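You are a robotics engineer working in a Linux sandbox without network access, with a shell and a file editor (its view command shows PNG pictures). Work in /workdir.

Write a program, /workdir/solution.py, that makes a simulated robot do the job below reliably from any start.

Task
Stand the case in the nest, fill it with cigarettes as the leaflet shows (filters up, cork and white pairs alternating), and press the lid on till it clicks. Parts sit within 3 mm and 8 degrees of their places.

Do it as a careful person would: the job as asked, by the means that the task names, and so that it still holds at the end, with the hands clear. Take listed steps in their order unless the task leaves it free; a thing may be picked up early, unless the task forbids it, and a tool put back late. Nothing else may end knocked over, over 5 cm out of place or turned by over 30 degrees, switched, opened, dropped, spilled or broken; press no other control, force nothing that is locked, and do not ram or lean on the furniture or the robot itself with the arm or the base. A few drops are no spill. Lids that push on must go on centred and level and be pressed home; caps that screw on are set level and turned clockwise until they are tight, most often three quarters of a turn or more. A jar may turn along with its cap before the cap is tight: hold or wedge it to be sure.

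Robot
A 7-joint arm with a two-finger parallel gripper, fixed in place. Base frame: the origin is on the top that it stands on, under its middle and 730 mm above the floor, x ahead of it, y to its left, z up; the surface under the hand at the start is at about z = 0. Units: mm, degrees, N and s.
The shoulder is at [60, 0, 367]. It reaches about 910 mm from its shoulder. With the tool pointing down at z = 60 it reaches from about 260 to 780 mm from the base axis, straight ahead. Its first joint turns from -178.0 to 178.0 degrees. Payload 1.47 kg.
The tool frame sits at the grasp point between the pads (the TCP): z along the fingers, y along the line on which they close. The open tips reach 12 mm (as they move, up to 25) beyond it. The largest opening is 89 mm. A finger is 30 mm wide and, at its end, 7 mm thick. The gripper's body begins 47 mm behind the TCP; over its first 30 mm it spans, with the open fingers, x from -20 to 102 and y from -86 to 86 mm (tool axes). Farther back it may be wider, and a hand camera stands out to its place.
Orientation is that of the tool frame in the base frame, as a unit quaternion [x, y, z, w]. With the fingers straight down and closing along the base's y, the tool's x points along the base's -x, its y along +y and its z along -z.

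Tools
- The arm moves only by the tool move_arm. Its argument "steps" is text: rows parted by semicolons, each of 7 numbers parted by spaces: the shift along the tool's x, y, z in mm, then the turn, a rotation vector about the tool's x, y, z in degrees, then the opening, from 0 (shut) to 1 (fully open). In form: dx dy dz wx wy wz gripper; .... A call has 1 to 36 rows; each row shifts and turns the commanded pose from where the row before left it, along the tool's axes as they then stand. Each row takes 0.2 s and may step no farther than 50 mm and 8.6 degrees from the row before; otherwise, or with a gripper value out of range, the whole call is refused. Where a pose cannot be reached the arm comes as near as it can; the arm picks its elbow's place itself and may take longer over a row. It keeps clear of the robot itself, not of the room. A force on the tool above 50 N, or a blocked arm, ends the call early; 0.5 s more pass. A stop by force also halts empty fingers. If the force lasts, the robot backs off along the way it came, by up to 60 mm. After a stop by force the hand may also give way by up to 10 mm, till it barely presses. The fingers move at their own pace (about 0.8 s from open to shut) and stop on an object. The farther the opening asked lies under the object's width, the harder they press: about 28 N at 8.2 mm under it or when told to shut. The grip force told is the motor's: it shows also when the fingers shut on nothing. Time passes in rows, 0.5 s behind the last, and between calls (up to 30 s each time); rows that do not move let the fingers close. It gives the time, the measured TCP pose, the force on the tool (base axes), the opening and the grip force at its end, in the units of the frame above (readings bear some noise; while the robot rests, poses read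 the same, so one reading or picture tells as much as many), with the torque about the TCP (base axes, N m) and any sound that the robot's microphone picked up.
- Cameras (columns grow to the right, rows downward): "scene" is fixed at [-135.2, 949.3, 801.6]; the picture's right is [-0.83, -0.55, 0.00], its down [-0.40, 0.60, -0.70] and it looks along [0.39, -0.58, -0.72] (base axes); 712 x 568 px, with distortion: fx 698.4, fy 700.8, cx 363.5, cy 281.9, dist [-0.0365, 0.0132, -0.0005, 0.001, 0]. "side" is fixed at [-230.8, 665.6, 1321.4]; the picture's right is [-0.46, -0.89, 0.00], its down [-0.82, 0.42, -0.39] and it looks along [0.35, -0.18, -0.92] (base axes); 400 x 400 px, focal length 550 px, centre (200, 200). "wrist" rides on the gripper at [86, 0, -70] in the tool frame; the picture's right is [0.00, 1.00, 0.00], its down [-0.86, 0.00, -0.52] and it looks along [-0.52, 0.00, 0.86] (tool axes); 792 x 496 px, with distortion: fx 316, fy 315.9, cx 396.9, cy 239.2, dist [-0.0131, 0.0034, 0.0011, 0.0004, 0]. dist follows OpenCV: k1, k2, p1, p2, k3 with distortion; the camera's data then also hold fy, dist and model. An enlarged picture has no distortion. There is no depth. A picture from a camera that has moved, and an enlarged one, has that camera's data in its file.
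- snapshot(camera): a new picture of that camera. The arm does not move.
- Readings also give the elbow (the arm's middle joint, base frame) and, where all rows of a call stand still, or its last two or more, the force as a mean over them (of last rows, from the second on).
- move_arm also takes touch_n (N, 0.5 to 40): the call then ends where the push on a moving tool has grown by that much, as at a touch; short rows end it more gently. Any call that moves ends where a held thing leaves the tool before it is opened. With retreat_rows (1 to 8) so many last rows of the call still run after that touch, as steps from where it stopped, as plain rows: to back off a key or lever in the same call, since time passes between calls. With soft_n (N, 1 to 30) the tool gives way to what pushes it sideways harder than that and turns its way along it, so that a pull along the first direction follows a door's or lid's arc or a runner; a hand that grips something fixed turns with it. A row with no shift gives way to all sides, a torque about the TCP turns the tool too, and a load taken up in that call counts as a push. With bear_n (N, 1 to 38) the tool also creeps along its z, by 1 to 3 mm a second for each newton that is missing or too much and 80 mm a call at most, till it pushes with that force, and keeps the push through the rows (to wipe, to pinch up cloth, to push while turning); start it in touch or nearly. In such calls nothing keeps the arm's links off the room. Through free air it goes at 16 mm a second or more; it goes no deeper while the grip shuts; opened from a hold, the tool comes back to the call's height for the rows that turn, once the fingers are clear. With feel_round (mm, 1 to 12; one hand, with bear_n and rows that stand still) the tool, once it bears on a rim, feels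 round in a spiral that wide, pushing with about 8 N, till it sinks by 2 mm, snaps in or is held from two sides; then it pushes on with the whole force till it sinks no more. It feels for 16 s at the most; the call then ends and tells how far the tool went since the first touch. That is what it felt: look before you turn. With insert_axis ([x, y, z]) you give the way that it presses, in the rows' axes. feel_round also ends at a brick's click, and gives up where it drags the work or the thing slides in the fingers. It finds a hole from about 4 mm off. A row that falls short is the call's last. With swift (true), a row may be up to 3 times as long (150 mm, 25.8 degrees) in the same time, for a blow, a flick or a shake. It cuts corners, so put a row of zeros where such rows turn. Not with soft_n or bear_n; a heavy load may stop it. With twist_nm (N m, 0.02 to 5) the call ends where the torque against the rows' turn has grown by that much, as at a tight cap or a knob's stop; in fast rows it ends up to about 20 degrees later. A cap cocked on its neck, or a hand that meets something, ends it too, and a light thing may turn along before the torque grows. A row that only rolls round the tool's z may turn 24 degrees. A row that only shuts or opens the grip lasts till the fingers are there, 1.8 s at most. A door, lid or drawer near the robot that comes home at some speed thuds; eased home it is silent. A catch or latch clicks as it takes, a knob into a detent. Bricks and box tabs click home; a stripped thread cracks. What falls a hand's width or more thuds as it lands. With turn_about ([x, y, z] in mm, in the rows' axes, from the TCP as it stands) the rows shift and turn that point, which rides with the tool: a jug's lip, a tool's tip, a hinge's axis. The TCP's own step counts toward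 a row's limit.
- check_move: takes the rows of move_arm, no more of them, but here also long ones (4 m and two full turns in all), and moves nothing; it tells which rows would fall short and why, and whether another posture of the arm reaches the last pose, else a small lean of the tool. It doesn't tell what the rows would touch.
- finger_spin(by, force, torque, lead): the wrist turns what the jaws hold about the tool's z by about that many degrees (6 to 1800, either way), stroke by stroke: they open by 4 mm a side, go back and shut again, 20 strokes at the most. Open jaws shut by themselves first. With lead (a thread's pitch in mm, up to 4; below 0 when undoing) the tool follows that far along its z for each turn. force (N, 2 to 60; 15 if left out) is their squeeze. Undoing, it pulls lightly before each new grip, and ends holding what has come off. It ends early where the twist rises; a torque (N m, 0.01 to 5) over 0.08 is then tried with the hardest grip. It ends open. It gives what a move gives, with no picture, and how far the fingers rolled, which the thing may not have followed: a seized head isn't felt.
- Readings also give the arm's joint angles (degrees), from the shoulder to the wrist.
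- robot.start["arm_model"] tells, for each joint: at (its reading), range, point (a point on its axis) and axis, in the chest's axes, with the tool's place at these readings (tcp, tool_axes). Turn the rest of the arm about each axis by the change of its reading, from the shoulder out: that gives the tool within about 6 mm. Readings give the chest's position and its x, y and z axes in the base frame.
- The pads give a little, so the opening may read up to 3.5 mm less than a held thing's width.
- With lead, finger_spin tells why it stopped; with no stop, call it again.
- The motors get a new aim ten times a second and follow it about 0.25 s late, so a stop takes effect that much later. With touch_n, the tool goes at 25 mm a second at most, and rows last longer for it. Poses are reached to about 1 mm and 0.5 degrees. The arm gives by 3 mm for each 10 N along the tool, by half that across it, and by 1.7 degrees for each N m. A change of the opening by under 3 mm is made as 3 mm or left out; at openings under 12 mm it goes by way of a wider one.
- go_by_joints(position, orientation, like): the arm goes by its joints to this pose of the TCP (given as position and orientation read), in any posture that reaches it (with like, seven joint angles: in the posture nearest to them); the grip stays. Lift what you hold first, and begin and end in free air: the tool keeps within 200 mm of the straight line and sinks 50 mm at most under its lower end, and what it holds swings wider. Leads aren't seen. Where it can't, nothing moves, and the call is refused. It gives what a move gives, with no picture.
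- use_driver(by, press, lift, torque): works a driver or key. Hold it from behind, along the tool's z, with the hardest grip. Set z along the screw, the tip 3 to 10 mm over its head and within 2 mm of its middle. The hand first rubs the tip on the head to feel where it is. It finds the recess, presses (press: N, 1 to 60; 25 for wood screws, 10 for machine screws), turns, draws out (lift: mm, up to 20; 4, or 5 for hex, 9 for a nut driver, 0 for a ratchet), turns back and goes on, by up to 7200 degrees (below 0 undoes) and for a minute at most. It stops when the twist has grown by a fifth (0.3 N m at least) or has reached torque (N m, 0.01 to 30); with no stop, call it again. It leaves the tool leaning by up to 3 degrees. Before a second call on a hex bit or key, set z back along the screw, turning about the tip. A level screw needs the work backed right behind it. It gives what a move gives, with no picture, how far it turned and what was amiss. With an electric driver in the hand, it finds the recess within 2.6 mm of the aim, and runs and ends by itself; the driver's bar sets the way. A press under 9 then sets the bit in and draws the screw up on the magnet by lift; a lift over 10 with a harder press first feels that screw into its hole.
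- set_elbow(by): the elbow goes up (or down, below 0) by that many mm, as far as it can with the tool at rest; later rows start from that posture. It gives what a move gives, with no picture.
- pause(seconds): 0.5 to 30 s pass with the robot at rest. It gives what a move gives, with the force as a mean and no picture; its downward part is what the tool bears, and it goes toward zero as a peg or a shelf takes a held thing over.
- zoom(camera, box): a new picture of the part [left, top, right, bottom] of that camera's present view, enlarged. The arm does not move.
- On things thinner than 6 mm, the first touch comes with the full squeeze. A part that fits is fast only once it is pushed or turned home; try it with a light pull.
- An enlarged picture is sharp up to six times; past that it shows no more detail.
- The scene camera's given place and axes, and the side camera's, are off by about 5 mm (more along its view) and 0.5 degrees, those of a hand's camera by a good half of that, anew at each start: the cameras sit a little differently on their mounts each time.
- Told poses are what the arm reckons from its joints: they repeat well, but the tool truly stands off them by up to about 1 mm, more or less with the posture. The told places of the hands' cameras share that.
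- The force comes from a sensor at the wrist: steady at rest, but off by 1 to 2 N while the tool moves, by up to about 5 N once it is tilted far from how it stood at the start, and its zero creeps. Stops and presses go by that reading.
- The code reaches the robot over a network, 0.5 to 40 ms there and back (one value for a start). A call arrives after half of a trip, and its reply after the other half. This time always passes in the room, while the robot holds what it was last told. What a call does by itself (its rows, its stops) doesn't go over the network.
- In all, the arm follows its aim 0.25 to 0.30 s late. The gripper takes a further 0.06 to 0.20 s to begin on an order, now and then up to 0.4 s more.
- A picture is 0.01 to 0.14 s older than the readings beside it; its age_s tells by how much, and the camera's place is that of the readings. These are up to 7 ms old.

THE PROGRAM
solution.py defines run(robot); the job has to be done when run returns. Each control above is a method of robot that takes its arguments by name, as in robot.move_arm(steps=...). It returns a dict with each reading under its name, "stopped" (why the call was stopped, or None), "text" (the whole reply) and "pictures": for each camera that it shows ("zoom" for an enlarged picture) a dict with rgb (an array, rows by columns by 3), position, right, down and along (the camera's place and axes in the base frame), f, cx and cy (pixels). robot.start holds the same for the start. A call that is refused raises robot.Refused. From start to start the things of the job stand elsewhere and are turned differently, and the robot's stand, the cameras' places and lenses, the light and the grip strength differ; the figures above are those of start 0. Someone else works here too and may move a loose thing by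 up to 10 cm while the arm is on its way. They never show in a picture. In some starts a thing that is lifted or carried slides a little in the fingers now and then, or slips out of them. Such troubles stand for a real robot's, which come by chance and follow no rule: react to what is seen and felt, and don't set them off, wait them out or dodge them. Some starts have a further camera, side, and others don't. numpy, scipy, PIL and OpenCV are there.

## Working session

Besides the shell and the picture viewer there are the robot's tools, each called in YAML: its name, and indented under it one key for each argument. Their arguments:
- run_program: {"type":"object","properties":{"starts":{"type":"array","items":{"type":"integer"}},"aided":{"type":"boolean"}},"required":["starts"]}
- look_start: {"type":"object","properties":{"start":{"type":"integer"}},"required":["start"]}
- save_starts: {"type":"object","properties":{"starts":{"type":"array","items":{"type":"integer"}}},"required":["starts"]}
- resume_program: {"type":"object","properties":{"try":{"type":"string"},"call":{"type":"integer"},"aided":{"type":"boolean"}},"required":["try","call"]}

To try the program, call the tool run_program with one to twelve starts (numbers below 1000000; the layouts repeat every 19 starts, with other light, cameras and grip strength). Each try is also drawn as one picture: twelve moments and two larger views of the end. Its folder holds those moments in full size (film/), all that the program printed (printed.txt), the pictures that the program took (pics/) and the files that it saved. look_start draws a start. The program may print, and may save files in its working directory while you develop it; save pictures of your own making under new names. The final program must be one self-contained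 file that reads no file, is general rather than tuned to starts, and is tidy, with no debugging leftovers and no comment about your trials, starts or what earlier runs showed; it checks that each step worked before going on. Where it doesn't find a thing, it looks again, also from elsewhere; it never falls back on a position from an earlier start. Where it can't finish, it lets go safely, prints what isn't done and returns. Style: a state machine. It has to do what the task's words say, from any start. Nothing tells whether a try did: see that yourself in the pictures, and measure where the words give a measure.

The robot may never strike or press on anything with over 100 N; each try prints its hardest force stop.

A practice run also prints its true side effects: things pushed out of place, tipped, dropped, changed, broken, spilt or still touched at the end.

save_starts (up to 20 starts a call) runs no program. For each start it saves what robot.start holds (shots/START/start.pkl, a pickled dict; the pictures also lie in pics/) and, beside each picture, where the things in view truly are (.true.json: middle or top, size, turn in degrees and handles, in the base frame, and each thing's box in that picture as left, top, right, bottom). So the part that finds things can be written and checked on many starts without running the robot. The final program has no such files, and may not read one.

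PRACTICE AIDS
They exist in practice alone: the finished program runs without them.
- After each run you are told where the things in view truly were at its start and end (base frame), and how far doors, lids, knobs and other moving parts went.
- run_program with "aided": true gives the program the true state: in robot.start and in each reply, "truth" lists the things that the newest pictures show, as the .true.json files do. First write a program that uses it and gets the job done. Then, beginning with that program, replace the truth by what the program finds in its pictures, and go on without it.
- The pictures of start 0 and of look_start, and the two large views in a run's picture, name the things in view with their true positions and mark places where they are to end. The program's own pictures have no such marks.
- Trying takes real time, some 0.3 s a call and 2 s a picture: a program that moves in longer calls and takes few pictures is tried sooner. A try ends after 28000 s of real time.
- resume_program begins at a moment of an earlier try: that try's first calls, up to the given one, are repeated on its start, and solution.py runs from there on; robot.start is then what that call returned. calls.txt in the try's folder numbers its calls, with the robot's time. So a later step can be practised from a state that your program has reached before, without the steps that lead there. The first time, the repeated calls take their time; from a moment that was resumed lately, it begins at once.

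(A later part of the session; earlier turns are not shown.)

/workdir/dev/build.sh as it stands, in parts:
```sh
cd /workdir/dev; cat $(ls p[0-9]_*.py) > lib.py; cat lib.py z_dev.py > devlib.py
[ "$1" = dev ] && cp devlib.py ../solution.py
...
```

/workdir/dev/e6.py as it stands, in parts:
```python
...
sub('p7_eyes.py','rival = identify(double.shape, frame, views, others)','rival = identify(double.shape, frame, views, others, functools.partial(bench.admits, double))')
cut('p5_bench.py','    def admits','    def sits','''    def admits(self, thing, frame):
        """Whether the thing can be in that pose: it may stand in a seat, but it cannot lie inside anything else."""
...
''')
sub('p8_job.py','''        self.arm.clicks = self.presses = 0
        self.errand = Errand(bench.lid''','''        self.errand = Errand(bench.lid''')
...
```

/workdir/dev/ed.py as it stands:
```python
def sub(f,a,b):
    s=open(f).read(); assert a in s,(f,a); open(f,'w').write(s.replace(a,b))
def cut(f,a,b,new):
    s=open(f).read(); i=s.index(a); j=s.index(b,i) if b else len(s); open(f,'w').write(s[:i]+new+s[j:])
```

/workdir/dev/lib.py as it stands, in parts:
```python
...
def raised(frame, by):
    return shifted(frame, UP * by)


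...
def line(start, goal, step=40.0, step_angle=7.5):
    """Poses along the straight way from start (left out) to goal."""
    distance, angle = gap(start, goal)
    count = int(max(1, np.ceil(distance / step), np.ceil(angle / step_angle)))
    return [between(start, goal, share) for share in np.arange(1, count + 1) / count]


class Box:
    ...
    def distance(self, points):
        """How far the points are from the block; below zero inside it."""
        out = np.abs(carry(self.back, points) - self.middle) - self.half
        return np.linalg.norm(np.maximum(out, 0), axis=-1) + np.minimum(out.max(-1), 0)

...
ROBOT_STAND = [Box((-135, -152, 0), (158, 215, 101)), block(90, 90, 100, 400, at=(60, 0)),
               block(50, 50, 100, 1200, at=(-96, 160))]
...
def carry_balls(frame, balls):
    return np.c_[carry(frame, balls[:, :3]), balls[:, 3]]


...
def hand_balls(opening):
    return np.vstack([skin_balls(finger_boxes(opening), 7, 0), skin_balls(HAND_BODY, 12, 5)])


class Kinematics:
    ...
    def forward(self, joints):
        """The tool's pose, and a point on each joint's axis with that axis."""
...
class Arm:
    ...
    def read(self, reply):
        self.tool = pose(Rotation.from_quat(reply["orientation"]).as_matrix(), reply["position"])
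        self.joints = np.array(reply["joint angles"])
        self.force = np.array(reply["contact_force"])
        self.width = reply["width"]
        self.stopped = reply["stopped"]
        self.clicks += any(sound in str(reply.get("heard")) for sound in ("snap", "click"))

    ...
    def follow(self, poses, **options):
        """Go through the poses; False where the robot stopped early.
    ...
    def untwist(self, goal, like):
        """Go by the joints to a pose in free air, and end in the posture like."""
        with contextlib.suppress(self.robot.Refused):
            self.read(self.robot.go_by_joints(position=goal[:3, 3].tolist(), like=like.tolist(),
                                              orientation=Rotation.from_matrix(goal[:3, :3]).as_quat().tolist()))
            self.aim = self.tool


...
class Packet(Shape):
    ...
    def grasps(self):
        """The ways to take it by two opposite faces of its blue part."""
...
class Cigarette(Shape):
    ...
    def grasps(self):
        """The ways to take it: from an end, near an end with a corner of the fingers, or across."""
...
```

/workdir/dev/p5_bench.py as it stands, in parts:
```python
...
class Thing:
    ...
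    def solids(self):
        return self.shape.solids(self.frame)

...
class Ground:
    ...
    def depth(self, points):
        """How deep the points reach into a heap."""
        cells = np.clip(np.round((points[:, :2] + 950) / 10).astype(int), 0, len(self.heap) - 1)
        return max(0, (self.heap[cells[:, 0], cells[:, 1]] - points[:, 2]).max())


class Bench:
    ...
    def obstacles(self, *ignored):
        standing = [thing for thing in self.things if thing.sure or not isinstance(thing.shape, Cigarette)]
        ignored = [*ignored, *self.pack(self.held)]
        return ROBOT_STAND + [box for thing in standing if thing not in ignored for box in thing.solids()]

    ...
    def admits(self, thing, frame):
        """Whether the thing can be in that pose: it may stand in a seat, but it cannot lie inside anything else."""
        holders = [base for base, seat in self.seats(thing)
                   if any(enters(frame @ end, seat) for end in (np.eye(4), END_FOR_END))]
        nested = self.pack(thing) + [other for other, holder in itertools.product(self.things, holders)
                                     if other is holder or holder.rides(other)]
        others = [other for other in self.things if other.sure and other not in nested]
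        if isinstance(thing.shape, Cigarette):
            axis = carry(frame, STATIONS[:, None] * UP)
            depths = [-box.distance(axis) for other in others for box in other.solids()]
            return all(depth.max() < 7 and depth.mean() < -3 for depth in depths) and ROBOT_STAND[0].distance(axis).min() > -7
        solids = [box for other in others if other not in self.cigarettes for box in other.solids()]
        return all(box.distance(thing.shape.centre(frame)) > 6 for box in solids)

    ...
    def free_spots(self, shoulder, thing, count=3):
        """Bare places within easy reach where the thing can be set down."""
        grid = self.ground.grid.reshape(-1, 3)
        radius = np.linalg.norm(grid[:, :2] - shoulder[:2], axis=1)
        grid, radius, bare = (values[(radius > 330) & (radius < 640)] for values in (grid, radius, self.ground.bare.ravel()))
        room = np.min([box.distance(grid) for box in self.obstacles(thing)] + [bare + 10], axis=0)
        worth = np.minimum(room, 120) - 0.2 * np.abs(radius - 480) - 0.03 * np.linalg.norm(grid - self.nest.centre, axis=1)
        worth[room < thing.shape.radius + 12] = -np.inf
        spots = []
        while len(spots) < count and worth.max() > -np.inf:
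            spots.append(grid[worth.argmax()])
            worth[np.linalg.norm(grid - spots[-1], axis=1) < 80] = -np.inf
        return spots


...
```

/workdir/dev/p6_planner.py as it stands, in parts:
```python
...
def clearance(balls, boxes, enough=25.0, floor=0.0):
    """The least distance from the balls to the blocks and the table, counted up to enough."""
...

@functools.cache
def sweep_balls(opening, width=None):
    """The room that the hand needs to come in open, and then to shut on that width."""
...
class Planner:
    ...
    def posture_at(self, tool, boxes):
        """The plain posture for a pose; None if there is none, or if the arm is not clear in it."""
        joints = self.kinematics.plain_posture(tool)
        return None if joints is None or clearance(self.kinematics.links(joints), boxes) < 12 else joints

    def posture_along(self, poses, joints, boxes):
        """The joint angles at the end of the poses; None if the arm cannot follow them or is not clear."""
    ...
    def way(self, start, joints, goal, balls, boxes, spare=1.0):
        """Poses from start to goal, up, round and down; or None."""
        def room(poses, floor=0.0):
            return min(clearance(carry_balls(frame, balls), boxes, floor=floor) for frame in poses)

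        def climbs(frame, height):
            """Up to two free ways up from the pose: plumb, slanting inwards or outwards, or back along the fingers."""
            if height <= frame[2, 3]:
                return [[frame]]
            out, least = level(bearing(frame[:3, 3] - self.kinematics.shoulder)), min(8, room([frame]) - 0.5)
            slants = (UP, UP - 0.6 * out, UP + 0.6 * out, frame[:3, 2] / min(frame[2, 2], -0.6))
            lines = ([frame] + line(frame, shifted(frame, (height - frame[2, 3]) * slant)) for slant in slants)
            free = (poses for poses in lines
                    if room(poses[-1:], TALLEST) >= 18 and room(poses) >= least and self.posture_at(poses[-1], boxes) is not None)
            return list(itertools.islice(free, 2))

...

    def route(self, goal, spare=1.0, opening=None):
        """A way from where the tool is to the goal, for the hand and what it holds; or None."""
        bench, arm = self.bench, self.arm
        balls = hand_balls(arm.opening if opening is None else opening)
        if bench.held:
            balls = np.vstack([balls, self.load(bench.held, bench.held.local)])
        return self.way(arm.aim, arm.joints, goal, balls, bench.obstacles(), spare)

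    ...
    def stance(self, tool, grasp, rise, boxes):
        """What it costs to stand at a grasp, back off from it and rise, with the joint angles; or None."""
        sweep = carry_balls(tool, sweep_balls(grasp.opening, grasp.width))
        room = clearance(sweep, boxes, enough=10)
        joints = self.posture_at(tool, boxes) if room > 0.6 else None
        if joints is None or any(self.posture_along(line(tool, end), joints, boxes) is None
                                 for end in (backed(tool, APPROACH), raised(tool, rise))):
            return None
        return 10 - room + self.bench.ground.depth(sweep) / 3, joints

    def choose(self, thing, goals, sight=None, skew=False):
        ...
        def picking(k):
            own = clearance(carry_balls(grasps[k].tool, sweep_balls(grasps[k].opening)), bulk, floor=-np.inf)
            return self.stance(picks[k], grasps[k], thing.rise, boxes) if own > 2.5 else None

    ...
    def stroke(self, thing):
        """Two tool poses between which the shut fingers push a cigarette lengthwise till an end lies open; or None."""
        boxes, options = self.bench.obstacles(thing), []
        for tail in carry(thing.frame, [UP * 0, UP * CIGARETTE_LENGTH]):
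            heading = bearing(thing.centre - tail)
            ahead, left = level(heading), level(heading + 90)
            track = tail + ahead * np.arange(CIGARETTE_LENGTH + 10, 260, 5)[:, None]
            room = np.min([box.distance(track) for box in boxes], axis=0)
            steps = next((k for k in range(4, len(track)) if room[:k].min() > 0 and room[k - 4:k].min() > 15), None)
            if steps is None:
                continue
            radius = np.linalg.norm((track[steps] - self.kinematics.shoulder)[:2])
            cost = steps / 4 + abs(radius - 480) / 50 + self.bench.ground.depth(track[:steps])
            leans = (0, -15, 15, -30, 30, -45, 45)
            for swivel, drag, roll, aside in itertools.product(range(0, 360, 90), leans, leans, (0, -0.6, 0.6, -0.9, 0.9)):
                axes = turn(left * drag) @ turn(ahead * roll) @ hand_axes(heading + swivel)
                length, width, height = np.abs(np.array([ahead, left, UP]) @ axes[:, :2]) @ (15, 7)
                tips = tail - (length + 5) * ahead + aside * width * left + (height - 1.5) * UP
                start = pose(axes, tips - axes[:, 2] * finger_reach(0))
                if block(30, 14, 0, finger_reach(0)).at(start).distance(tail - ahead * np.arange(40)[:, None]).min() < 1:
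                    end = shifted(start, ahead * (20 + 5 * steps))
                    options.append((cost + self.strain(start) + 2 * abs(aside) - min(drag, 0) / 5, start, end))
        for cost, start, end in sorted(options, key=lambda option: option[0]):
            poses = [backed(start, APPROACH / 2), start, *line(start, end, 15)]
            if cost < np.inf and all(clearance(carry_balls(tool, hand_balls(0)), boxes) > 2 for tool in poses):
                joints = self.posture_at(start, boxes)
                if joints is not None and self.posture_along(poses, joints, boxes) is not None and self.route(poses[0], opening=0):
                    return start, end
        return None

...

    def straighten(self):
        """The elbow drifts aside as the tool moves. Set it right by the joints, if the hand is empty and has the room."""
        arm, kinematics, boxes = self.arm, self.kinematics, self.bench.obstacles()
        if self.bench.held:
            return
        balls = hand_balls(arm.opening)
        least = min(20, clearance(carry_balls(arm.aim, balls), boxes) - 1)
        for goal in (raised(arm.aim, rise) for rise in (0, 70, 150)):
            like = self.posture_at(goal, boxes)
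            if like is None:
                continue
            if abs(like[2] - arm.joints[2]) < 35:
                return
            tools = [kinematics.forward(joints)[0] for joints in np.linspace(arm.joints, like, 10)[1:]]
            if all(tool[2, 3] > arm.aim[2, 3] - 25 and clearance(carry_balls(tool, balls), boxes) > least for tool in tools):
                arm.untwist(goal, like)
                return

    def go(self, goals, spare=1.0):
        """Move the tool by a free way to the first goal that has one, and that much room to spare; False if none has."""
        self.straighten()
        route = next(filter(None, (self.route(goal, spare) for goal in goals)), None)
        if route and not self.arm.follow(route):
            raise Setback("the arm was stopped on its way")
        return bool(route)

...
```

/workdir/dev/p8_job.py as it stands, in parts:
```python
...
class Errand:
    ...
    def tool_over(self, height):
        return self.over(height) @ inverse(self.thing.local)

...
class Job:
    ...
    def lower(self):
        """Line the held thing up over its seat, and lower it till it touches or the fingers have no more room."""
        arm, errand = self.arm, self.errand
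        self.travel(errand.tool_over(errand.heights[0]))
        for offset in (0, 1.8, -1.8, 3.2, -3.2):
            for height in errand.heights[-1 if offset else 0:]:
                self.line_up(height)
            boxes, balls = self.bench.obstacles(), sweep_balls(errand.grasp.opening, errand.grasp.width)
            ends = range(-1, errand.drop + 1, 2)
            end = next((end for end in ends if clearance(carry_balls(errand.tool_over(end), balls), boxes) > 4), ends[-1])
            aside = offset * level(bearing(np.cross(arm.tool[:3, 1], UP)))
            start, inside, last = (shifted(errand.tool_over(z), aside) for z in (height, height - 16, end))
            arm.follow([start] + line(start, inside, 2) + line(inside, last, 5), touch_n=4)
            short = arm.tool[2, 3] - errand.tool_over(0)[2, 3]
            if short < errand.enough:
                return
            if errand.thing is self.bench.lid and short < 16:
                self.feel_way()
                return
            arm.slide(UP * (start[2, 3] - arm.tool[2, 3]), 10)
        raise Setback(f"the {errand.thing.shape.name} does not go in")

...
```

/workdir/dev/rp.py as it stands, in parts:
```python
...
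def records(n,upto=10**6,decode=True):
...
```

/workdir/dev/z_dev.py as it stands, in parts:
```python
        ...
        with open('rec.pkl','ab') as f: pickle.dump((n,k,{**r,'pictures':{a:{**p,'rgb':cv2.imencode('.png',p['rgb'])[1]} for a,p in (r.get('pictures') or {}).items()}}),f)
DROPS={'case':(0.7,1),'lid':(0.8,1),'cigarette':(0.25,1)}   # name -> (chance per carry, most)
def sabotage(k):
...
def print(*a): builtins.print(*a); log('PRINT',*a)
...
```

```bash
cd /workdir/dev; python - <<'E'
from rp import *
R=records('021_start46',303,decode=False)
for k in range(294,304):
    n,a,r=R[k]; t=r.get('truth'); t=t['things'] if isinstance(t,dict) else t
    print(k,n,str(a)[:70],r.get('position'),r.get('width'),r.get('contact_force'),list(r['pictures']),[(x['centre'],x['yaw'],x['tilt']) for x in t or [] if x['name']=='case lid'])
E
```

```text
294 move_arm {'steps': '-0.2253 0.0795 -0.2010 0.0133 -0.0173 0.1099 0.7143', 'touc [416.3, 326.1, 76.3] 70.9 [-0.5, -1.1, 1.4] [] [([409.0, 331.0, 63.0], -120.0, 0)]
295 zoom {'camera': 'wrist', 'box': [253, 247, 542, 428]} None None None ['zoom'] [([409.0, 331.0, 63.0], -120.0, 0)]
296 move_arm {'steps': '3.7742 0.0758 -3.2293 -0.2517 -6.5752 -0.2187 0.7143; 3.379 [418.9, 324.7, 85.7] 70.9 [-0.3, -1.0, 0.8] [] [([414.0, 328.0, 71.0], -120.0, 13)]
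297 zoom {'camera': 'wrist', 'box': [266, 241, 527, 405]} None None None ['zoom'] [([414.0, 328.0, 71.0], -120.0, 13)]
298 move_arm {'steps': '-0.0898 -0.1876 0.2809 -0.1101 -0.0391 -0.1739 0.7143'} [419.0, 325.0, 85.7] 70.9 [-0.6, -0.7, 0.8] [] [([414.0, 328.0, 71.0], -120.0, 13)]
299 move_arm {'steps': '-0.0657 -0.0945 0.0196 -0.0730 -0.0436 0.0301 0.7143; -1.62 [418.5, 325.1, 44.3] 70.9 [-0.5, -1.0, 1.0] [] [([414.0, 328.0, 29.0], -120.0, 13)]
300 move_arm {'steps': '0.0000 0.0000 0.0000 0.0000 0.0000 0.0000 0.9955'} [418.5, 325.0, 44.4] 87.8 [-0.5, -0.9, 1.2] [] [([419.0, 325.0, 24.0], -121.0, 0)]
301 move_arm {'steps': '-0.0110 -0.0600 -18.3332 0.0000 0.0000 0.0000 0.9955; -0.01 [456.3, 301.7, 77.3] 87.8 [-1.0, -0.9, 1.1] [] [([419.0, 325.0, 24.0], -121.0, 0)]
302 go_by_joints {'position': [456.8388843363888, 301.94253880059915, 76.76902331243028 [456.5, 302.1, 77.0] 87.8 [-0.6, -0.8, 0.7] [] [([439.0, 312.0, 24.0], -154.0, 0)]
303 move_arm {'steps': '30.5564 0.4705 -22.0196 0.0000 0.0000 0.0000 0.9955; 30.556 [411.2, 311.2, 150.4] 87.8 [-0.4, 0.4, 0.1] [] [([439.0, 312.0, 24.0], -154.0, 0)]
```

```bash
cd /workdir/dev; cat > e7.py <<'E'
from ed import *
cut('p6_planner.py','    def straighten','    def go(','''    def straighten(self):
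        """The elbow drifts aside as the tool moves. Set it right by the joints, where the empty hand has room for that."""
        arm, boxes = self.arm, self.bench.obstacles()
        plain = self.posture_at(arm.aim, boxes)
        if self.bench.held or (plain is not None and abs(plain[2] - arm.joints[2]) < 35):
            return
        balls = hand_balls(arm.opening)
        least = min(8, room([arm.aim], balls, boxes) - 0.5)
        for lift in (line(arm.aim, raised(arm.aim, rise)) for rise in (0, 70, 150)):
            joints, plain = self.posture_along(lift, arm.joints, boxes), self.posture_at(lift[-1], boxes)
            if joints is None or plain is None or room(lift, balls, boxes) < least:
                continue
            sway = [self.kinematics.forward(between)[0] for between in np.linspace(joints, plain, 12)]
            if room(sway, balls, boxes, enough=45) > 40:
                if arm.follow(lift):
                    arm.untwist(lift[-1], plain)
                return

''')
sub('p6_planner.py','''@functools.cache
def sweep_balls''','''def room(poses, balls, boxes, **limits):
    """The least clearance of balls that ride on the tool, over all these poses of it."""
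    return min(clearance(carry_balls(tool, balls), boxes, **limits) for tool in poses)


@functools.cache
def sweep_balls''')
sub('p6_planner.py','''        def room(poses, floor=0.0):
            return min(clearance(carry_balls(frame, balls), boxes, floor=floor) for frame in poses)
''','''        def free(poses, floor=0.0):
            return room(poses, balls, boxes, floor=floor)
''')
s=open('p6_planner.py').read()
i=s.index('        def climbs'); j=s.index('    def route')
t=s[i:j].replace('free = (poses','ways = (poses').replace('islice(free','islice(ways').replace('room(','free(')
s=s[:i]+t+s[j:]
s=s.replace('forward(between)[0] for between in','forward(angles)[0] for angles in')
s=s.replace('''        room = clearance(sweep, boxes, enough=10)
        joints = self.posture_at(tool, boxes) if room > 0.6 else None''','''        spare = clearance(sweep, boxes, enough=10)
        joints = self.posture_at(tool, boxes) if spare > 0.6 else None''').replace('return 10 - room +','return 10 - spare +')
s=s.replace('''            room = np.min([box.distance(track) for box in boxes], axis=0)
            steps = next((k for k in range(4, len(track)) if room[:k].min() > 0 and room[k - 4:k].min() > 15), None)''','''            spare = np.min([box.distance(track) for box in boxes], axis=0)
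            steps = next((k for k in range(4, len(track)) if spare[:k].min() > 0 and spare[k - 4:k].min() > 15), None)''')
s=s.replace('all(clearance(carry_balls(tool, hand_balls(0)), boxes) > 2 for tool in poses)','room(poses, hand_balls(0), boxes) > 2')
s=s.replace('own = clearance(carry_balls(grasps[k].tool, sweep_balls(grasps[k].opening)), bulk, floor=-np.inf)','own = room([grasps[k].tool], sweep_balls(grasps[k].opening), bulk, floor=-np.inf)')
open('p6_planner.py','w').write(s)
sub('p8_job.py','if clearance(carry_balls(errand.tool_over(end), balls), boxes) > 4), ends[-1])','if room([errand.tool_over(end)], balls, boxes) > 4), ends[-1])')
sub('p5_bench.py','''        room = np.min([box.distance(grid) for box in self.obstacles(thing)] + [bare + 10], axis=0)
        worth = np.minimum(room, 120) - 0.2 * np.abs(radius - 480) - 0.03 * np.linalg.norm(grid - self.nest.centre, axis=1)
        worth[room <''','''        spare = np.min([box.distance(grid) for box in self.obstacles(thing)] + [bare + 10], axis=0)
        worth = np.minimum(spare, 120) - 0.2 * np.abs(radius - 480) - 0.03 * np.linalg.norm(grid - self.nest.centre, axis=1)
        worth[spare <''')
sub('p5_bench.py','''            depths = [-box.distance(axis) for other in others for box in other.solids()]
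            return all(depth.max() < 7 and depth.mean() < -3 for depth in depths) and ROBOT_STAND[0].distance(axis).min() > -7
''','''            solids = ROBOT_STAND + [box for other in others for box in other.solids()]
            return all(box.distance(axis).min() > -7 and box.distance(axis).mean() > 3 for box in solids)
''')
sub('z_dev.py',"DROPS={'case':(0.7,1),'lid':(0.8,1),'cigarette':(0.25,1)}","DROPS={}")
E
python e7.py; grep -n "room" p6_planner.py | cut -c1-150; sh build.sh dev; python t_plan.py 7 9 0
```

```text
21:def room(poses, balls, boxes, **limits):
28:    """The room that the hand needs to come in open, and then to shut on that width."""
62:            return room(poses, balls, boxes, floor=floor)
128:            own = room([grasps[k].tool], sweep_balls(grasps[k].opening), bulk, floor=-np.inf)
208:            if cost < np.inf and room(poses, hand_balls(0), boxes) > 2:
225:        """The elbow drifts aside as the tool moves. Set it right by the joints, where the empty hand has room for that."""
231:        least = min(8, room([arm.aim], balls, boxes) - 0.5)
234:            if joints is None or plain is None or room(lift, balls, boxes) < least:
237:            if room(sway, balls, boxes, enough=45) > 40:
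243:        """Move the tool by a free way to the first goal that has one, and that much room to spare; False if none has."""
7 11
8 22
[(('c', 1), 1), (('c', 2), 1), (('l', 1), 1), (('l', 2), 1)]
```

run_program:
  starts: [76,77,78,79,80,89,90,91]

```text
start 76: the program ran to its end; ended at 533 s after 311 calls; force stops 0; side effects: none; picture: runs/024_start76/film.png
truly, at the start (base frame, mm): packing nest middle [264.0, 480.0, 18.0], turned -153.0 degrees; cigarette case middle [237.0, 216.0, 47.0], turned -38.0 degrees; cork-tipped cigarette middle [225.0, 730.0, 61.0], turned 90.0 degrees; cork-tipped cigarette middle [225.0, 675.0, 61.0], turned 90.0 degrees; cork-tipped cigarette middle [225.0, 620.0, 61.0], turned 90.0 degrees; cork-tipped cigarette middle [305.0, 730.0, 61.0], turned 90.0 degrees; cork-tipped cigarette middle [305.0, 675.0, 61.0], turned 90.0 degrees; cork-tipped cigarette middle [305.0, 620.0, 61.0], turned 90.0 degrees; white-tipped cigarette middle [305.0, 275.0, 61.0], turned 90.0 degrees; white-tipped cigarette middle [305.0, 225.0, 61.0], turned 90.0 degrees; white-tipped cigarette middle [305.0, 175.0, 61.0], turned 90.0 degrees; white-tipped cigarette middle [305.0, 125.0, 61.0], turned 90.0 degrees; case lid middle [380.0, 94.0, 18.0], turned -85.0 degrees; white tip stand middle [265.0, 200.0, 23.0], turned -90.0 degrees; case leaflet middle [534.0, 347.0, 133.0], turned -88.0 degrees; filter flannel middle [375.0, -53.0, 20.0], its own corners [[363.0, -58.0, 1.0], [298.0, -140.0, 10.0], [328.0, -141.0, 41.0], [498.0, 9.0, 1.0]], 26% lying open
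truly, at the end (base frame, mm): packing nest middle [264.0, 480.0, 18.0], turned -153.0 degrees; cigarette case middle [264.0, 479.0, 50.0], turned 27.0 degrees; cork-tipped cigarette middle [245.0, 463.0, 68.0], turned 87.0 degrees; cork-tipped cigarette middle [267.0, 474.0, 68.0], turned 90.0 degrees; cork-tipped cigarette middle [290.0, 485.0, 68.0], turned 87.0 degrees; cork-tipped cigarette middle [239.0, 473.0, 68.0], turned 87.0 degrees; cork-tipped cigarette middle [261.0, 485.0, 68.0], turned 88.0 degrees; cork-tipped cigarette middle [284.0, 496.0, 68.0], turned 90.0 degrees; white-tipped cigarette middle [251.0, 479.0, 68.0], turned 113.0 degrees; white-tipped cigarette middle [256.0, 467.0, 68.0], turned 98.0 degrees; white-tipped cigarette middle [272.0, 490.0, 68.0], turned 136.0 degrees; white-tipped cigarette middle [278.0, 479.0, 68.0], turned 119.0 degrees; case lid middle [265.0, 480.0, 99.0], turned -153.0 degrees; case leaflet middle [534.0, 347.0, 133.0], turned -88.0 degrees; cork tip stand middle [265.0, 675.0, 23.0], turned -90.0 degrees; white tip stand middle [265.0, 200.0, 23.0], turned -90.0 degrees
Done: the case is filled and shut.
calls 312 cpu 86 mem 251

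start 77: the program ran to its end; ended at 477 s after 309 calls; force stops 0; side effects: none; picture: runs/024_start77/film.png
truly, at the start (base frame, mm): packing nest middle [235.0, 339.0, 18.0], turned 83.0 degrees; cigarette case middle [269.0, 160.0, 47.0], turned -79.0 degrees; cork-tipped cigarette middle [218.0, 614.0, 61.0], turned 93.0 degrees; cork-tipped cigarette middle [220.0, 559.0, 61.0], turned 93.0 degrees; cork-tipped cigarette middle [223.0, 504.0, 61.0], turned 93.0 degrees; cork-tipped cigarette middle [298.0, 618.0, 61.0], turned 93.0 degrees; cork-tipped cigarette middle [300.0, 563.0, 61.0], turned 93.0 degrees; cork-tipped cigarette middle [303.0, 508.0, 61.0], turned 93.0 degrees; white-tipped cigarette middle [355.0, 131.0, 61.0], turned 75.0 degrees; white-tipped cigarette middle [342.0, 83.0, 61.0], turned 75.0 degrees; white-tipped cigarette middle [330.0, 35.0, 61.0], turned 75.0 degrees; white-tipped cigarette middle [317.0, -14.0, 61.0], turned 75.0 degrees; case lid middle [390.0, 0.0, 24.0], turned -49.0 degrees; white tip stand middle [297.0, 69.0, 23.0], turned -105.0 degrees; case leaflet middle [563.0, 319.0, 133.0], turned -89.0 degrees; filter flannel middle [375.0, -153.0, 20.0], its own corners [[363.0, -158.0, 1.0], [298.0, -240.0, 10.0], [328.0, -241.0, 41.0], [498.0, -91.0, 1.0]], 26% lying open
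truly, at the end (base frame, mm): packing nest middle [235.0, 339.0, 18.0], turned 83.0 degrees; cigarette case middle [236.0, 339.0, 50.0], turned -97.0 degrees; cork-tipped cigarette middle [227.0, 314.0, 68.0], turned 84.0 degrees; cork-tipped cigarette middle [230.0, 340.0, 68.0], turned 83.0 degrees; cork-tipped cigarette middle [233.0, 364.0, 68.0], turned 84.0 degrees; cork-tipped cigarette middle [240.0, 313.0, 68.0], turned 84.0 degrees; cork-tipped cigarette middle [242.0, 338.0, 68.0], turned 98.0 degrees; cork-tipped cigarette middle [245.0, 363.0, 68.0], turned 98.0 degrees; white-tipped cigarette middle [240.0, 326.0, 68.0], turned 100.0 degrees; white-tipped cigarette middle [229.0, 327.0, 68.0], turned 112.0 degrees; white-tipped cigarette middle [244.0, 351.0, 68.0], turned 128.0 degrees; white-tipped cigarette middle [230.0, 352.0, 68.0], turned 129.0 degrees; case lid middle [236.0, 339.0, 99.0], turned -97.0 degrees; cork tip stand middle [260.0, 561.0, 23.0], turned -87.0 degrees; case leaflet middle [563.0, 319.0, 133.0], turned -89.0 degrees; white tip stand middle [297.0, 69.0, 23.0], turned -105.0 degrees
Done: the case is filled and shut.
calls 310 cpu 80 mem 252

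start 78: the program ran to its end; ended at 477 s after 301 calls; force stops 0; side effects: none; picture: runs/024_start78/film.png
truly, at the start (base frame, mm): packing nest middle [456.0, 121.0, 18.0], turned -79.0 degrees; cigarette case middle [279.0, -61.0, 47.0], turned -157.0 degrees; cork-tipped cigarette middle [675.0, 357.0, 61.0], turned 45.0 degrees; cork-tipped cigarette middle [636.0, 318.0, 61.0], turned 45.0 degrees; cork-tipped cigarette middle [597.0, 279.0, 61.0], turned 45.0 degrees; cork-tipped cigarette middle [732.0, 301.0, 61.0], turned 45.0 degrees; cork-tipped cigarette middle [693.0, 262.0, 61.0], turned 45.0 degrees; cork-tipped cigarette middle [654.0, 223.0, 61.0], turned 45.0 degrees; white-tipped cigarette middle [410.0, -21.0, 61.0], turned 45.0 degrees; white-tipped cigarette middle [375.0, -57.0, 61.0], turned 45.0 degrees; white-tipped cigarette middle [339.0, -92.0, 61.0], turned 45.0 degrees; white-tipped cigarette middle [304.0, -127.0, 61.0], turned 45.0 degrees; case lid middle [396.0, -136.0, 24.0], turned 19.0 degrees; cork tip stand middle [665.0, 290.0, 23.0], turned -135.0 degrees; case leaflet middle [705.0, -70.0, 133.0], turned -132.0 degrees; white tip stand middle [329.0, -46.0, 23.0], turned -135.0 degrees
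truly, at the end (base frame, mm): packing nest middle [456.0, 121.0, 18.0], turned -79.0 degrees; cigarette case middle [456.0, 121.0, 50.0], turned 101.0 degrees; cork-tipped cigarette middle [445.0, 145.0, 68.0], turned 39.0 degrees; cork-tipped cigarette middle [449.0, 120.0, 68.0], turned 27.0 degrees; cork-tipped cigarette middle [455.0, 95.0, 68.0], turned 27.0 degrees; cork-tipped cigarette middle [458.0, 148.0, 68.0], turned 37.0 degrees; cork-tipped cigarette middle [463.0, 123.0, 68.0], turned 28.0 degrees; cork-tipped cigarette middle [467.0, 97.0, 68.0], turned 43.0 degrees; white-tipped cigarette middle [460.0, 135.0, 68.0], turned 69.0 degrees; white-tipped cigarette middle [447.0, 132.0, 68.0], turned 86.0 degrees; white-tipped cigarette middle [465.0, 109.0, 68.0], turned 74.0 degrees; case lid middle [456.0, 121.0, 98.0], turned -79.0 degrees; white tip stand middle [329.0, -46.0, 23.0], turned -135.0 degrees; case leaflet middle [705.0, -70.0, 133.0], turned -132.0 degrees; cork tip stand middle [665.0, 290.0, 23.0], turned -135.0 degrees
Done: the case is filled and shut.
calls 302 cpu 82 mem 258

start 79: the program ran to its end; ended at 552 s after 350 calls; force stops 0; side effects: none; picture: runs/024_start79/film.png
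truly, at the start (base frame, mm): packing nest middle [225.0, 371.0, 18.0], turned 95.0 degrees; cigarette case middle [308.0, 724.0, 47.0], turned 3.0 degrees; cork-tipped cigarette middle [325.0, 120.0, 61.0], turned -90.0 degrees; cork-tipped cigarette middle [325.0, 175.0, 61.0], turned -90.0 degrees; cork-tipped cigarette middle [325.0, 230.0, 61.0], turned -90.0 degrees; cork-tipped cigarette middle [245.0, 120.0, 61.0], turned -90.0 degrees; cork-tipped cigarette middle [245.0, 175.0, 61.0], turned -90.0 degrees; cork-tipped cigarette middle [245.0, 230.0, 61.0], turned -90.0 degrees; white-tipped cigarette middle [249.0, 576.0, 61.0], turned -88.0 degrees; white-tipped cigarette middle [247.0, 626.0, 61.0], turned -88.0 degrees; white-tipped cigarette middle [245.0, 676.0, 61.0], turned -88.0 degrees; white-tipped cigarette middle [243.0, 726.0, 61.0], turned -88.0 degrees; case lid middle [382.0, 612.0, 25.0], turned 79.0 degrees; case leaflet middle [4.0, 440.0, 133.0], turned 95.0 degrees; cork tip stand middle [285.0, 175.0, 23.0], turned 90.0 degrees
truly, at the end (base frame, mm): packing nest middle [225.0, 371.0, 18.0], turned 96.0 degrees; cigarette case middle [225.0, 372.0, 50.0], turned -85.0 degrees; cork-tipped cigarette middle [220.0, 372.0, 68.0], turned -62.0 degrees; cork-tipped cigarette middle [216.0, 396.0, 68.0], turned -55.0 degrees; white-tipped cigarette middle [218.0, 383.0, 68.0], turned -99.0 degrees; white-tipped cigarette middle [230.0, 385.0, 68.0], turned -100.0 degrees; white-tipped cigarette middle [221.0, 360.0, 68.0], turned -99.0 degrees; white-tipped cigarette middle [233.0, 360.0, 68.0], turned -100.0 degrees; case lid middle [225.0, 372.0, 98.0], turned -85.0 degrees; case leaflet middle [4.0, 440.0, 133.0], turned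 95.0 degrees; cork tip stand middle [285.0, 175.0, 23.0], turned 90.0 degrees; white tip stand middle [286.0, 653.0, 23.0], turned 92.0 degrees
deliver: the thing slipped out of the fingers
Done: the case is filled and shut.
calls 351 cpu 98 mem 260

start 80: the program ran to its end; ended at 484 s after 318 calls; force stops 0; side effects: none; picture: runs/024_start80/film.png
truly, at the start (base frame, mm): packing nest middle [216.0, 423.0, 18.0], turned 44.0 degrees; cigarette case middle [190.0, 193.0, 47.0], turned -56.0 degrees; cork-tipped cigarette middle [225.0, 730.0, 61.0], turned 90.0 degrees; cork-tipped cigarette middle [225.0, 675.0, 61.0], turned 90.0 degrees; cork-tipped cigarette middle [225.0, 620.0, 61.0], turned 90.0 degrees; cork-tipped cigarette middle [305.0, 730.0, 61.0], turned 90.0 degrees; cork-tipped cigarette middle [305.0, 675.0, 61.0], turned 90.0 degrees; cork-tipped cigarette middle [305.0, 620.0, 61.0], turned 90.0 degrees; white-tipped cigarette middle [305.0, 275.0, 61.0], turned 90.0 degrees; white-tipped cigarette middle [305.0, 225.0, 61.0], turned 90.0 degrees; white-tipped cigarette middle [305.0, 175.0, 61.0], turned 90.0 degrees; white-tipped cigarette middle [305.0, 125.0, 61.0], turned 90.0 degrees; case lid middle [342.0, 76.0, 24.0], turned -163.0 degrees; cork tip stand middle [265.0, 675.0, 23.0], turned -90.0 degrees
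truly, at the end (base frame, mm): packing nest middle [216.0, 423.0, 18.0], turned 44.0 degrees; cigarette case middle [216.0, 424.0, 50.0], turned 44.0 degrees; cork-tipped cigarette middle [239.0, 437.0, 68.0], turned 82.0 degrees; cork-tipped cigarette middle [221.0, 420.0, 68.0], turned 90.0 degrees; cork-tipped cigarette middle [202.0, 401.0, 68.0], turned 90.0 degrees; cork-tipped cigarette middle [230.0, 447.0, 68.0], turned 90.0 degrees; cork-tipped cigarette middle [212.0, 428.0, 68.0], turned 90.0 degrees; cork-tipped cigarette middle [193.0, 411.0, 68.0], turned 89.0 degrees; white-tipped cigarette middle [221.0, 438.0, 68.0], turned 118.0 degrees; white-tipped cigarette middle [230.0, 428.0, 68.0], turned 120.0 degrees; white-tipped cigarette middle [203.0, 420.0, 68.0], turned 160.0 degrees; white-tipped cigarette middle [211.0, 411.0, 68.0], turned 139.0 degrees; case lid middle [216.0, 424.0, 98.0], turned -136.0 degrees; white tip stand middle [265.0, 200.0, 23.0], turned -90.0 degrees; case leaflet middle [545.0, 387.0, 133.0], turned -87.0 degrees; cork tip stand middle [265.0, 675.0, 23.0], turned -90.0 degrees
deliver: the thing slipped out of the fingers
Done: the case is filled and shut.
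calls 319 cpu 86 mem 251

start 89: the program ran to its end; ended at 506 s after 304 calls; force stops 0; side effects: none; picture: runs/024_start89/film.png
truly, at the start (base frame, mm): packing nest middle [227.0, 472.0, 18.0], turned 25.0 degrees; cigarette case middle [378.0, 184.0, 43.0], turned -12.0 degrees; cork-tipped cigarette middle [225.0, 730.0, 61.0], turned 90.0 degrees; cork-tipped cigarette middle [225.0, 675.0, 61.0], turned 90.0 degrees; cork-tipped cigarette middle [225.0, 620.0, 61.0], turned 90.0 degrees; cork-tipped cigarette middle [305.0, 730.0, 61.0], turned 90.0 degrees; cork-tipped cigarette middle [305.0, 675.0, 61.0], turned 90.0 degrees; cork-tipped cigarette middle [305.0, 620.0, 61.0], turned 90.0 degrees; white-tipped cigarette middle [301.0, 263.0, 61.0], turned 98.0 degrees; white-tipped cigarette middle [308.0, 214.0, 61.0], turned 98.0 degrees; white-tipped cigarette middle [316.0, 164.0, 61.0], turned 98.0 degrees; white-tipped cigarette middle [323.0, 115.0, 61.0], turned 98.0 degrees; case lid middle [378.0, 281.0, 23.0], turned -156.0 degrees; case leaflet middle [533.0, 523.0, 133.0], turned -91.0 degrees; white tip stand middle [272.0, 183.0, 23.0], turned -82.0 degrees; cork tip stand middle [265.0, 675.0, 23.0], turned -90.0 degrees
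truly, at the end (base frame, mm): packing nest middle [227.0, 472.0, 18.0], turned 25.0 degrees; cigarette case middle [228.0, 472.0, 50.0], turned 25.0 degrees; cork-tipped cigarette middle [208.0, 455.0, 68.0], turned 85.0 degrees; cork-tipped cigarette middle [230.0, 467.0, 68.0], turned 89.0 degrees; cork-tipped cigarette middle [253.0, 478.0, 68.0], turned 84.0 degrees; cork-tipped cigarette middle [203.0, 467.0, 68.0], turned 86.0 degrees; cork-tipped cigarette middle [225.0, 478.0, 68.0], turned 89.0 degrees; cork-tipped cigarette middle [248.0, 489.0, 68.0], turned 90.0 degrees; white-tipped cigarette middle [214.0, 473.0, 68.0], turned 116.0 degrees; white-tipped cigarette middle [220.0, 462.0, 68.0], turned 145.0 degrees; white-tipped cigarette middle [237.0, 483.0, 68.0], turned 130.0 degrees; white-tipped cigarette middle [242.0, 472.0, 68.0], turned 145.0 degrees; case lid middle [228.0, 472.0, 98.0], turned -155.0 degrees; cork tip stand middle [265.0, 675.0, 23.0], turned -90.0 degrees; case leaflet middle [533.0, 523.0, 133.0], turned -91.0 degrees; white tip stand middle [272.0, 183.0, 23.0], turned -82.0 degrees
Done: the case is filled and shut.
calls 305 cpu 81 mem 254

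start 90: the program ran to its end; ended at 806 s after 470 calls; force stops 0; side effects: none; picture: runs/024_start90/film.png
truly, at the start (base frame, mm): packing nest middle [315.0, 407.0, 18.0], turned 54.0 degrees; cigarette case middle [372.0, 188.0, 43.0], turned 161.0 degrees; cork-tipped cigarette middle [225.0, 730.0, 61.0], turned 90.0 degrees; cork-tipped cigarette middle [225.0, 675.0, 61.0], turned 90.0 degrees; cork-tipped cigarette middle [225.0, 620.0, 61.0], turned 90.0 degrees; cork-tipped cigarette middle [305.0, 730.0, 61.0], turned 90.0 degrees; cork-tipped cigarette middle [305.0, 675.0, 61.0], turned 90.0 degrees; cork-tipped cigarette middle [305.0, 620.0, 61.0], turned 90.0 degrees; white-tipped cigarette middle [305.0, 275.0, 61.0], turned 90.0 degrees; white-tipped cigarette middle [305.0, 225.0, 61.0], turned 90.0 degrees; white-tipped cigarette middle [305.0, 175.0, 61.0], turned 90.0 degrees; white-tipped cigarette middle [305.0, 125.0, 61.0], turned 90.0 degrees; case lid middle [240.0, 252.0, 29.0], turned 149.0 degrees
truly, at the end (base frame, mm): packing nest middle [315.0, 407.0, 18.0], turned 54.0 degrees; cigarette case middle [316.0, 407.0, 50.0], turned -126.0 degrees; cork-tipped cigarette middle [336.0, 423.0, 68.0], turned 69.0 degrees; cork-tipped cigarette middle [321.0, 404.0, 68.0], turned 174.0 degrees; cork-tipped cigarette middle [307.0, 383.0, 68.0], turned 68.0 degrees; cork-tipped cigarette middle [326.0, 431.0, 68.0], turned 69.0 degrees; cork-tipped cigarette middle [311.0, 411.0, 68.0], turned 24.0 degrees; cork-tipped cigarette middle [297.0, 391.0, 68.0], turned 64.0 degrees; white-tipped cigarette middle [319.0, 421.0, 68.0], turned 115.0 degrees; white-tipped cigarette middle [329.0,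 413.0, 68.0], turned 129.0 degrees; white-tipped cigarette middle [304.0, 401.0, 68.0], turned 147.0 degrees; white-tipped cigarette middle [315.0, 394.0, 68.0], turned 166.0 degrees; case lid middle [316.0, 407.0, 98.0], turned 53.0 degrees; case leaflet middle [559.0, 463.0, 133.0], turned -92.0 degrees; white tip stand middle [265.0, 200.0, 23.0], turned -90.0 degrees; cork tip stand middle [265.0, 675.0, 23.0], turned -90.0 degrees
deliver: the thing slipped out of the fingers
fetch: the fingers missed the cork cigarette
deliver: the thing slipped out of the fingers
Done: the case is filled and shut.
calls 471 cpu 164 mem 262

start 91: the program ran to its end; ended at 818 s after 483 calls; force stops 0; side effects: none; picture: runs/024_start91/film.png
truly, at the start (base frame, mm): packing nest middle [256.0, 391.0, 18.0], turned -74.0 degrees; cigarette case middle [167.0, 690.0, 36.0], turned 79.0 degrees; cork-tipped cigarette middle [333.0, 127.0, 61.0], turned -88.0 degrees; cork-tipped cigarette middle [331.0, 182.0, 61.0], turned -88.0 degrees; cork-tipped cigarette middle [329.0, 237.0, 61.0], turned -88.0 degrees; cork-tipped cigarette middle [253.0, 125.0, 61.0], turned -88.0 degrees; cork-tipped cigarette middle [251.0, 180.0, 61.0], turned -88.0 degrees; cork-tipped cigarette middle [249.0, 235.0, 61.0], turned -88.0 degrees; white-tipped cigarette middle [245.0, 575.0, 61.0], turned -90.0 degrees; white-tipped cigarette middle [245.0, 625.0, 61.0], turned -90.0 degrees; white-tipped cigarette middle [245.0, 675.0, 61.0], turned -90.0 degrees; white-tipped cigarette middle [245.0, 725.0, 61.0], turned -90.0 degrees; case lid middle [306.0, 719.0, 29.0], turned 155.0 degrees; cork tip stand middle [291.0, 181.0, 23.0], turned 92.0 degrees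; muslin middle [287.0, -40.0, 22.0], its own corners [[280.0, -76.0, 1.0], [187.0, -72.0, 20.0], [351.0, -40.0, 42.0], [421.0, -56.0, 5.0]], 20% lying open
truly, at the end (base frame, mm): packing nest middle [256.0, 391.0, 18.0], turned -74.0 degrees; cigarette case middle [256.0, 392.0, 50.0], turned -74.0 degrees; cork-tipped cigarette middle [251.0, 389.0, 68.0], turned -58.0 degrees; cork-tipped cigarette middle [242.0, 414.0, 68.0], turned -52.0 degrees; cork-tipped cigarette middle [254.0, 418.0, 68.0], turned -58.0 degrees; cork-tipped cigarette middle [257.0, 365.0, 68.0], turned -45.0 degrees; cork-tipped cigarette middle [269.0, 369.0, 68.0], turned -34.0 degrees; cork-tipped cigarette middle [262.0, 393.0, 68.0], turned -65.0 degrees; case lid middle [256.0, 392.0, 98.0], turned 107.0 degrees; case leaflet middle [-7.0, 446.0, 133.0], turned 88.0 degrees; cork tip stand middle [291.0, 181.0, 23.0], turned 92.0 degrees; white tip stand middle [283.0, 650.0, 23.0], turned 90.0 degrees
deliver: the case is not where it was seen
recover: the case is not to be found
Done: the case is filled and shut.
calls 484 cpu 138 mem 273
```

```bash
cd /workdir/dev; grep -n "PRINT" ../runs/024_start91/log.txt; awk '/PRINT deliver: the case/{f=NR} {a[NR]=$0} END{for(i=f-12;i<f+40;i++) print a[i]}' ../runs/024_start91/log.txt | cut -c1-160
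```

```text
171:[333] PRINT deliver: the case is not where it was seen
181:[380] PRINT recover: the case is not to be found
229:[483] PRINT Done: the case is filled and shut.
[299]   REPLY move_arm stopped in row 16: touch [278.9, 399.2, 128.4] | None [-0.9, 0.5, 1.5] 70.7
[301] felt 12.558966238310433
[301] lowered lid [254.9 391.9  87.5] [0.6 1.4 5. ]
[305] untwist [  42.6   49.1    6.    67.9   19.7  109.2 -152. ]
[309] identify lid [254.  395.1 105.9] tilt 7.4 moved [-0.8  3.2 -5.5] 7.7deg q0.76 m0.97 
[312]   REPLY move_arm stopped in row 9: touch [252.8, 398.0, 154.1] | None [-0.2, 0.6, 0.5] 0.0
[323] identify lid [254.3 396.  105.4] tilt 9.3 moved [ 0.3  0.9 -0.6] 2.0deg q0.80 m0.96 
[323] choose lid 2 w35/51 skew 0 lean 9/0 head 107/107 to [255.5 390.3  75. ] 1.4s
[325] confirm lid [254.3 395.6 105.7] tilt 9.4 moved [-0.  -0.4  0.3] 0.2deg q0.88 m1.00 
[328] grip True 35.3
[332]   target case [258.9 372.6  51.5] tilt 0.0 moved [  3.4 -17.7   0.5] 0.8deg q0.21 m0.92 
[333]   scene case q0.20
[333] PRINT deliver: the case is not where it was seen
[338] identify case [255.1 386.6  52. ] tilt 3.2 moved [-0.4 -3.8  1. ] 5.5deg q0.42 m0.44 
[342] identify nest [254.7 390.6  18. ] tilt 0.0 moved [0.1 0.5 0.4] 0.2deg q0.84 m0.93 
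[347] suggest case [254. 382.  23.] [258. 418.  38.] 2.3s 
[351] identify case [258.1 375.1  48.5] tilt 2.8 moved [ 4.5 -6.4 25.8] 102.6deg q0.51 m0.41 
[355] identify case [255.7 390.6  50.7] tilt 2.6 moved [ -2.4 -27.6  12.4] 94.9deg q0.43 m0.02 
[368] suggest case [276. 380.  26.] [275. 407.  38.] [176. 860.  45.] 6.1s 
[372] identify case [276.3 401.8  48. ] tilt 177.0 moved [-0.  21.9 21.8] 104.7deg q0.37 m0.37 
[376] identify case [265.9 410.5  47.8] tilt 89.6 moved [-8.7  3.4  9.7] 99.7deg q0.31 m0.49 
[380] identify case [187.  834.5  40.4] tilt 165.0 moved [ 10.9 -25.7  -4.8] 77.4deg q0.37 m-0.05 
[380] PRINT recover: the case is not to be found
[385] identify case [256.8 384.   58. ] tilt 15.8 moved [ 1.2 -6.8  6.6] 15.7deg q0.77 m0.51 
[388]   held(1) lid [489.5 269.4  64.6] tilt 0.2 moved [-0.  -0.3  0.7] 0.1deg q0.89 m0.88 
[390]   REPLY move_arm stopped in row 14: touch [490.3, 269.9, 49.8] | None [0.2, 0.7, 0.1] 34.7
[391] lowered lid [490.2 269.9   2.3] [0.1 0.8 0. ]
[393] choose case 2 w72/88 skew 0 lean 18/8 head 14/17 to [254.7 390.6  14. ] 0.1s
[395] confirm case [256.8 383.5  58.2] tilt 15.6 moved [-0.1 -0.5  0.2] 0.3deg q0.93 m0.72 
[398] grip True 70.7
[402]   target nest [255.1 390.3  18. ] tilt 0.0 moved [ 0.4 -0.2  0. ] 0.0deg q1.00 m0.99 
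[403]   scene nest q0.95
[403]   held(2) case [255.8 390.  109.2] tilt 0.4 moved [ 1.1 -0.5  1.4] 0.5deg q0.63 m0.32 
[406]   target nest [254.9 390.1  18. ] tilt 0.0 moved [-0.1 -0.3  0. ] 0.0deg q1.00 m0.99 
[407]   scene nest q0.96
[407]   held(2) case [254.7 390.2  82.5] tilt 0.2 moved [-0.4 -0.8 -0.8] 0.2deg q0.66 m0.34 
[409]   REPLY move_arm stopped in row 13: touch [249.5, 390.3, 81.3] | None [0.1, 0.9, -0.2] 70.7
[410] lowered case [254.9 390.5  15. ] [-0.2  0.8 -0.2]
[416] identify case [254.4 391.3  51.3] tilt 0.7 moved [-0.4  0.9  0.3] 0.9deg q0.87 m0.62 
[420] untwist [ 31.   20.1  -0.4 122.8   0.1  37.3 -44. ]
[422] identify lid [489.6 269.2  25.8] tilt 0.3 moved [-0.7 -0.6 -0.5] 0.5deg q0.80 m0.79 
[422] choose lid 2 w72/88 skew 0 lean 0/0 head 120/17 to [254.8 391.3  75.3] 0.3s
[424] confirm lid [488.5 270.1  24.7] tilt 0.3 moved [-1.1  1.  -1.1] 0.1deg q0.72 m1.00 
[427] grip True 69.8
[431]   target case [254.7 391.4  51.3] tilt 0.0 moved [-0.1  0.1  0. ] 0.2deg q0.85 m0.59 
[432]   scene case q0.91
[432]   held(2) lid [254.  389.8 179.2] tilt 0.4 moved [-0.7 -2.   0.5] 0.4deg q0.81 m0.88 
[435]   target case [255.2 391.   51.3] tilt 0.0 moved [ 0.5 -0.4 -0. ] 0.1deg q0.90 m0.72 
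[436]   scene case q0.94
[436]   held(2) lid [255.6 391.1 152.8] tilt 0.1 moved [ 0.6 -0.3 -0.3] 0.3deg q0.86 m0.86 
[438]   REPLY move_arm stopped in row 16: touch [255.5, 393.1, 128.3] | None [-0.3, 0.4, 0.6] 70.7
[440] felt 11.735452918429587
```

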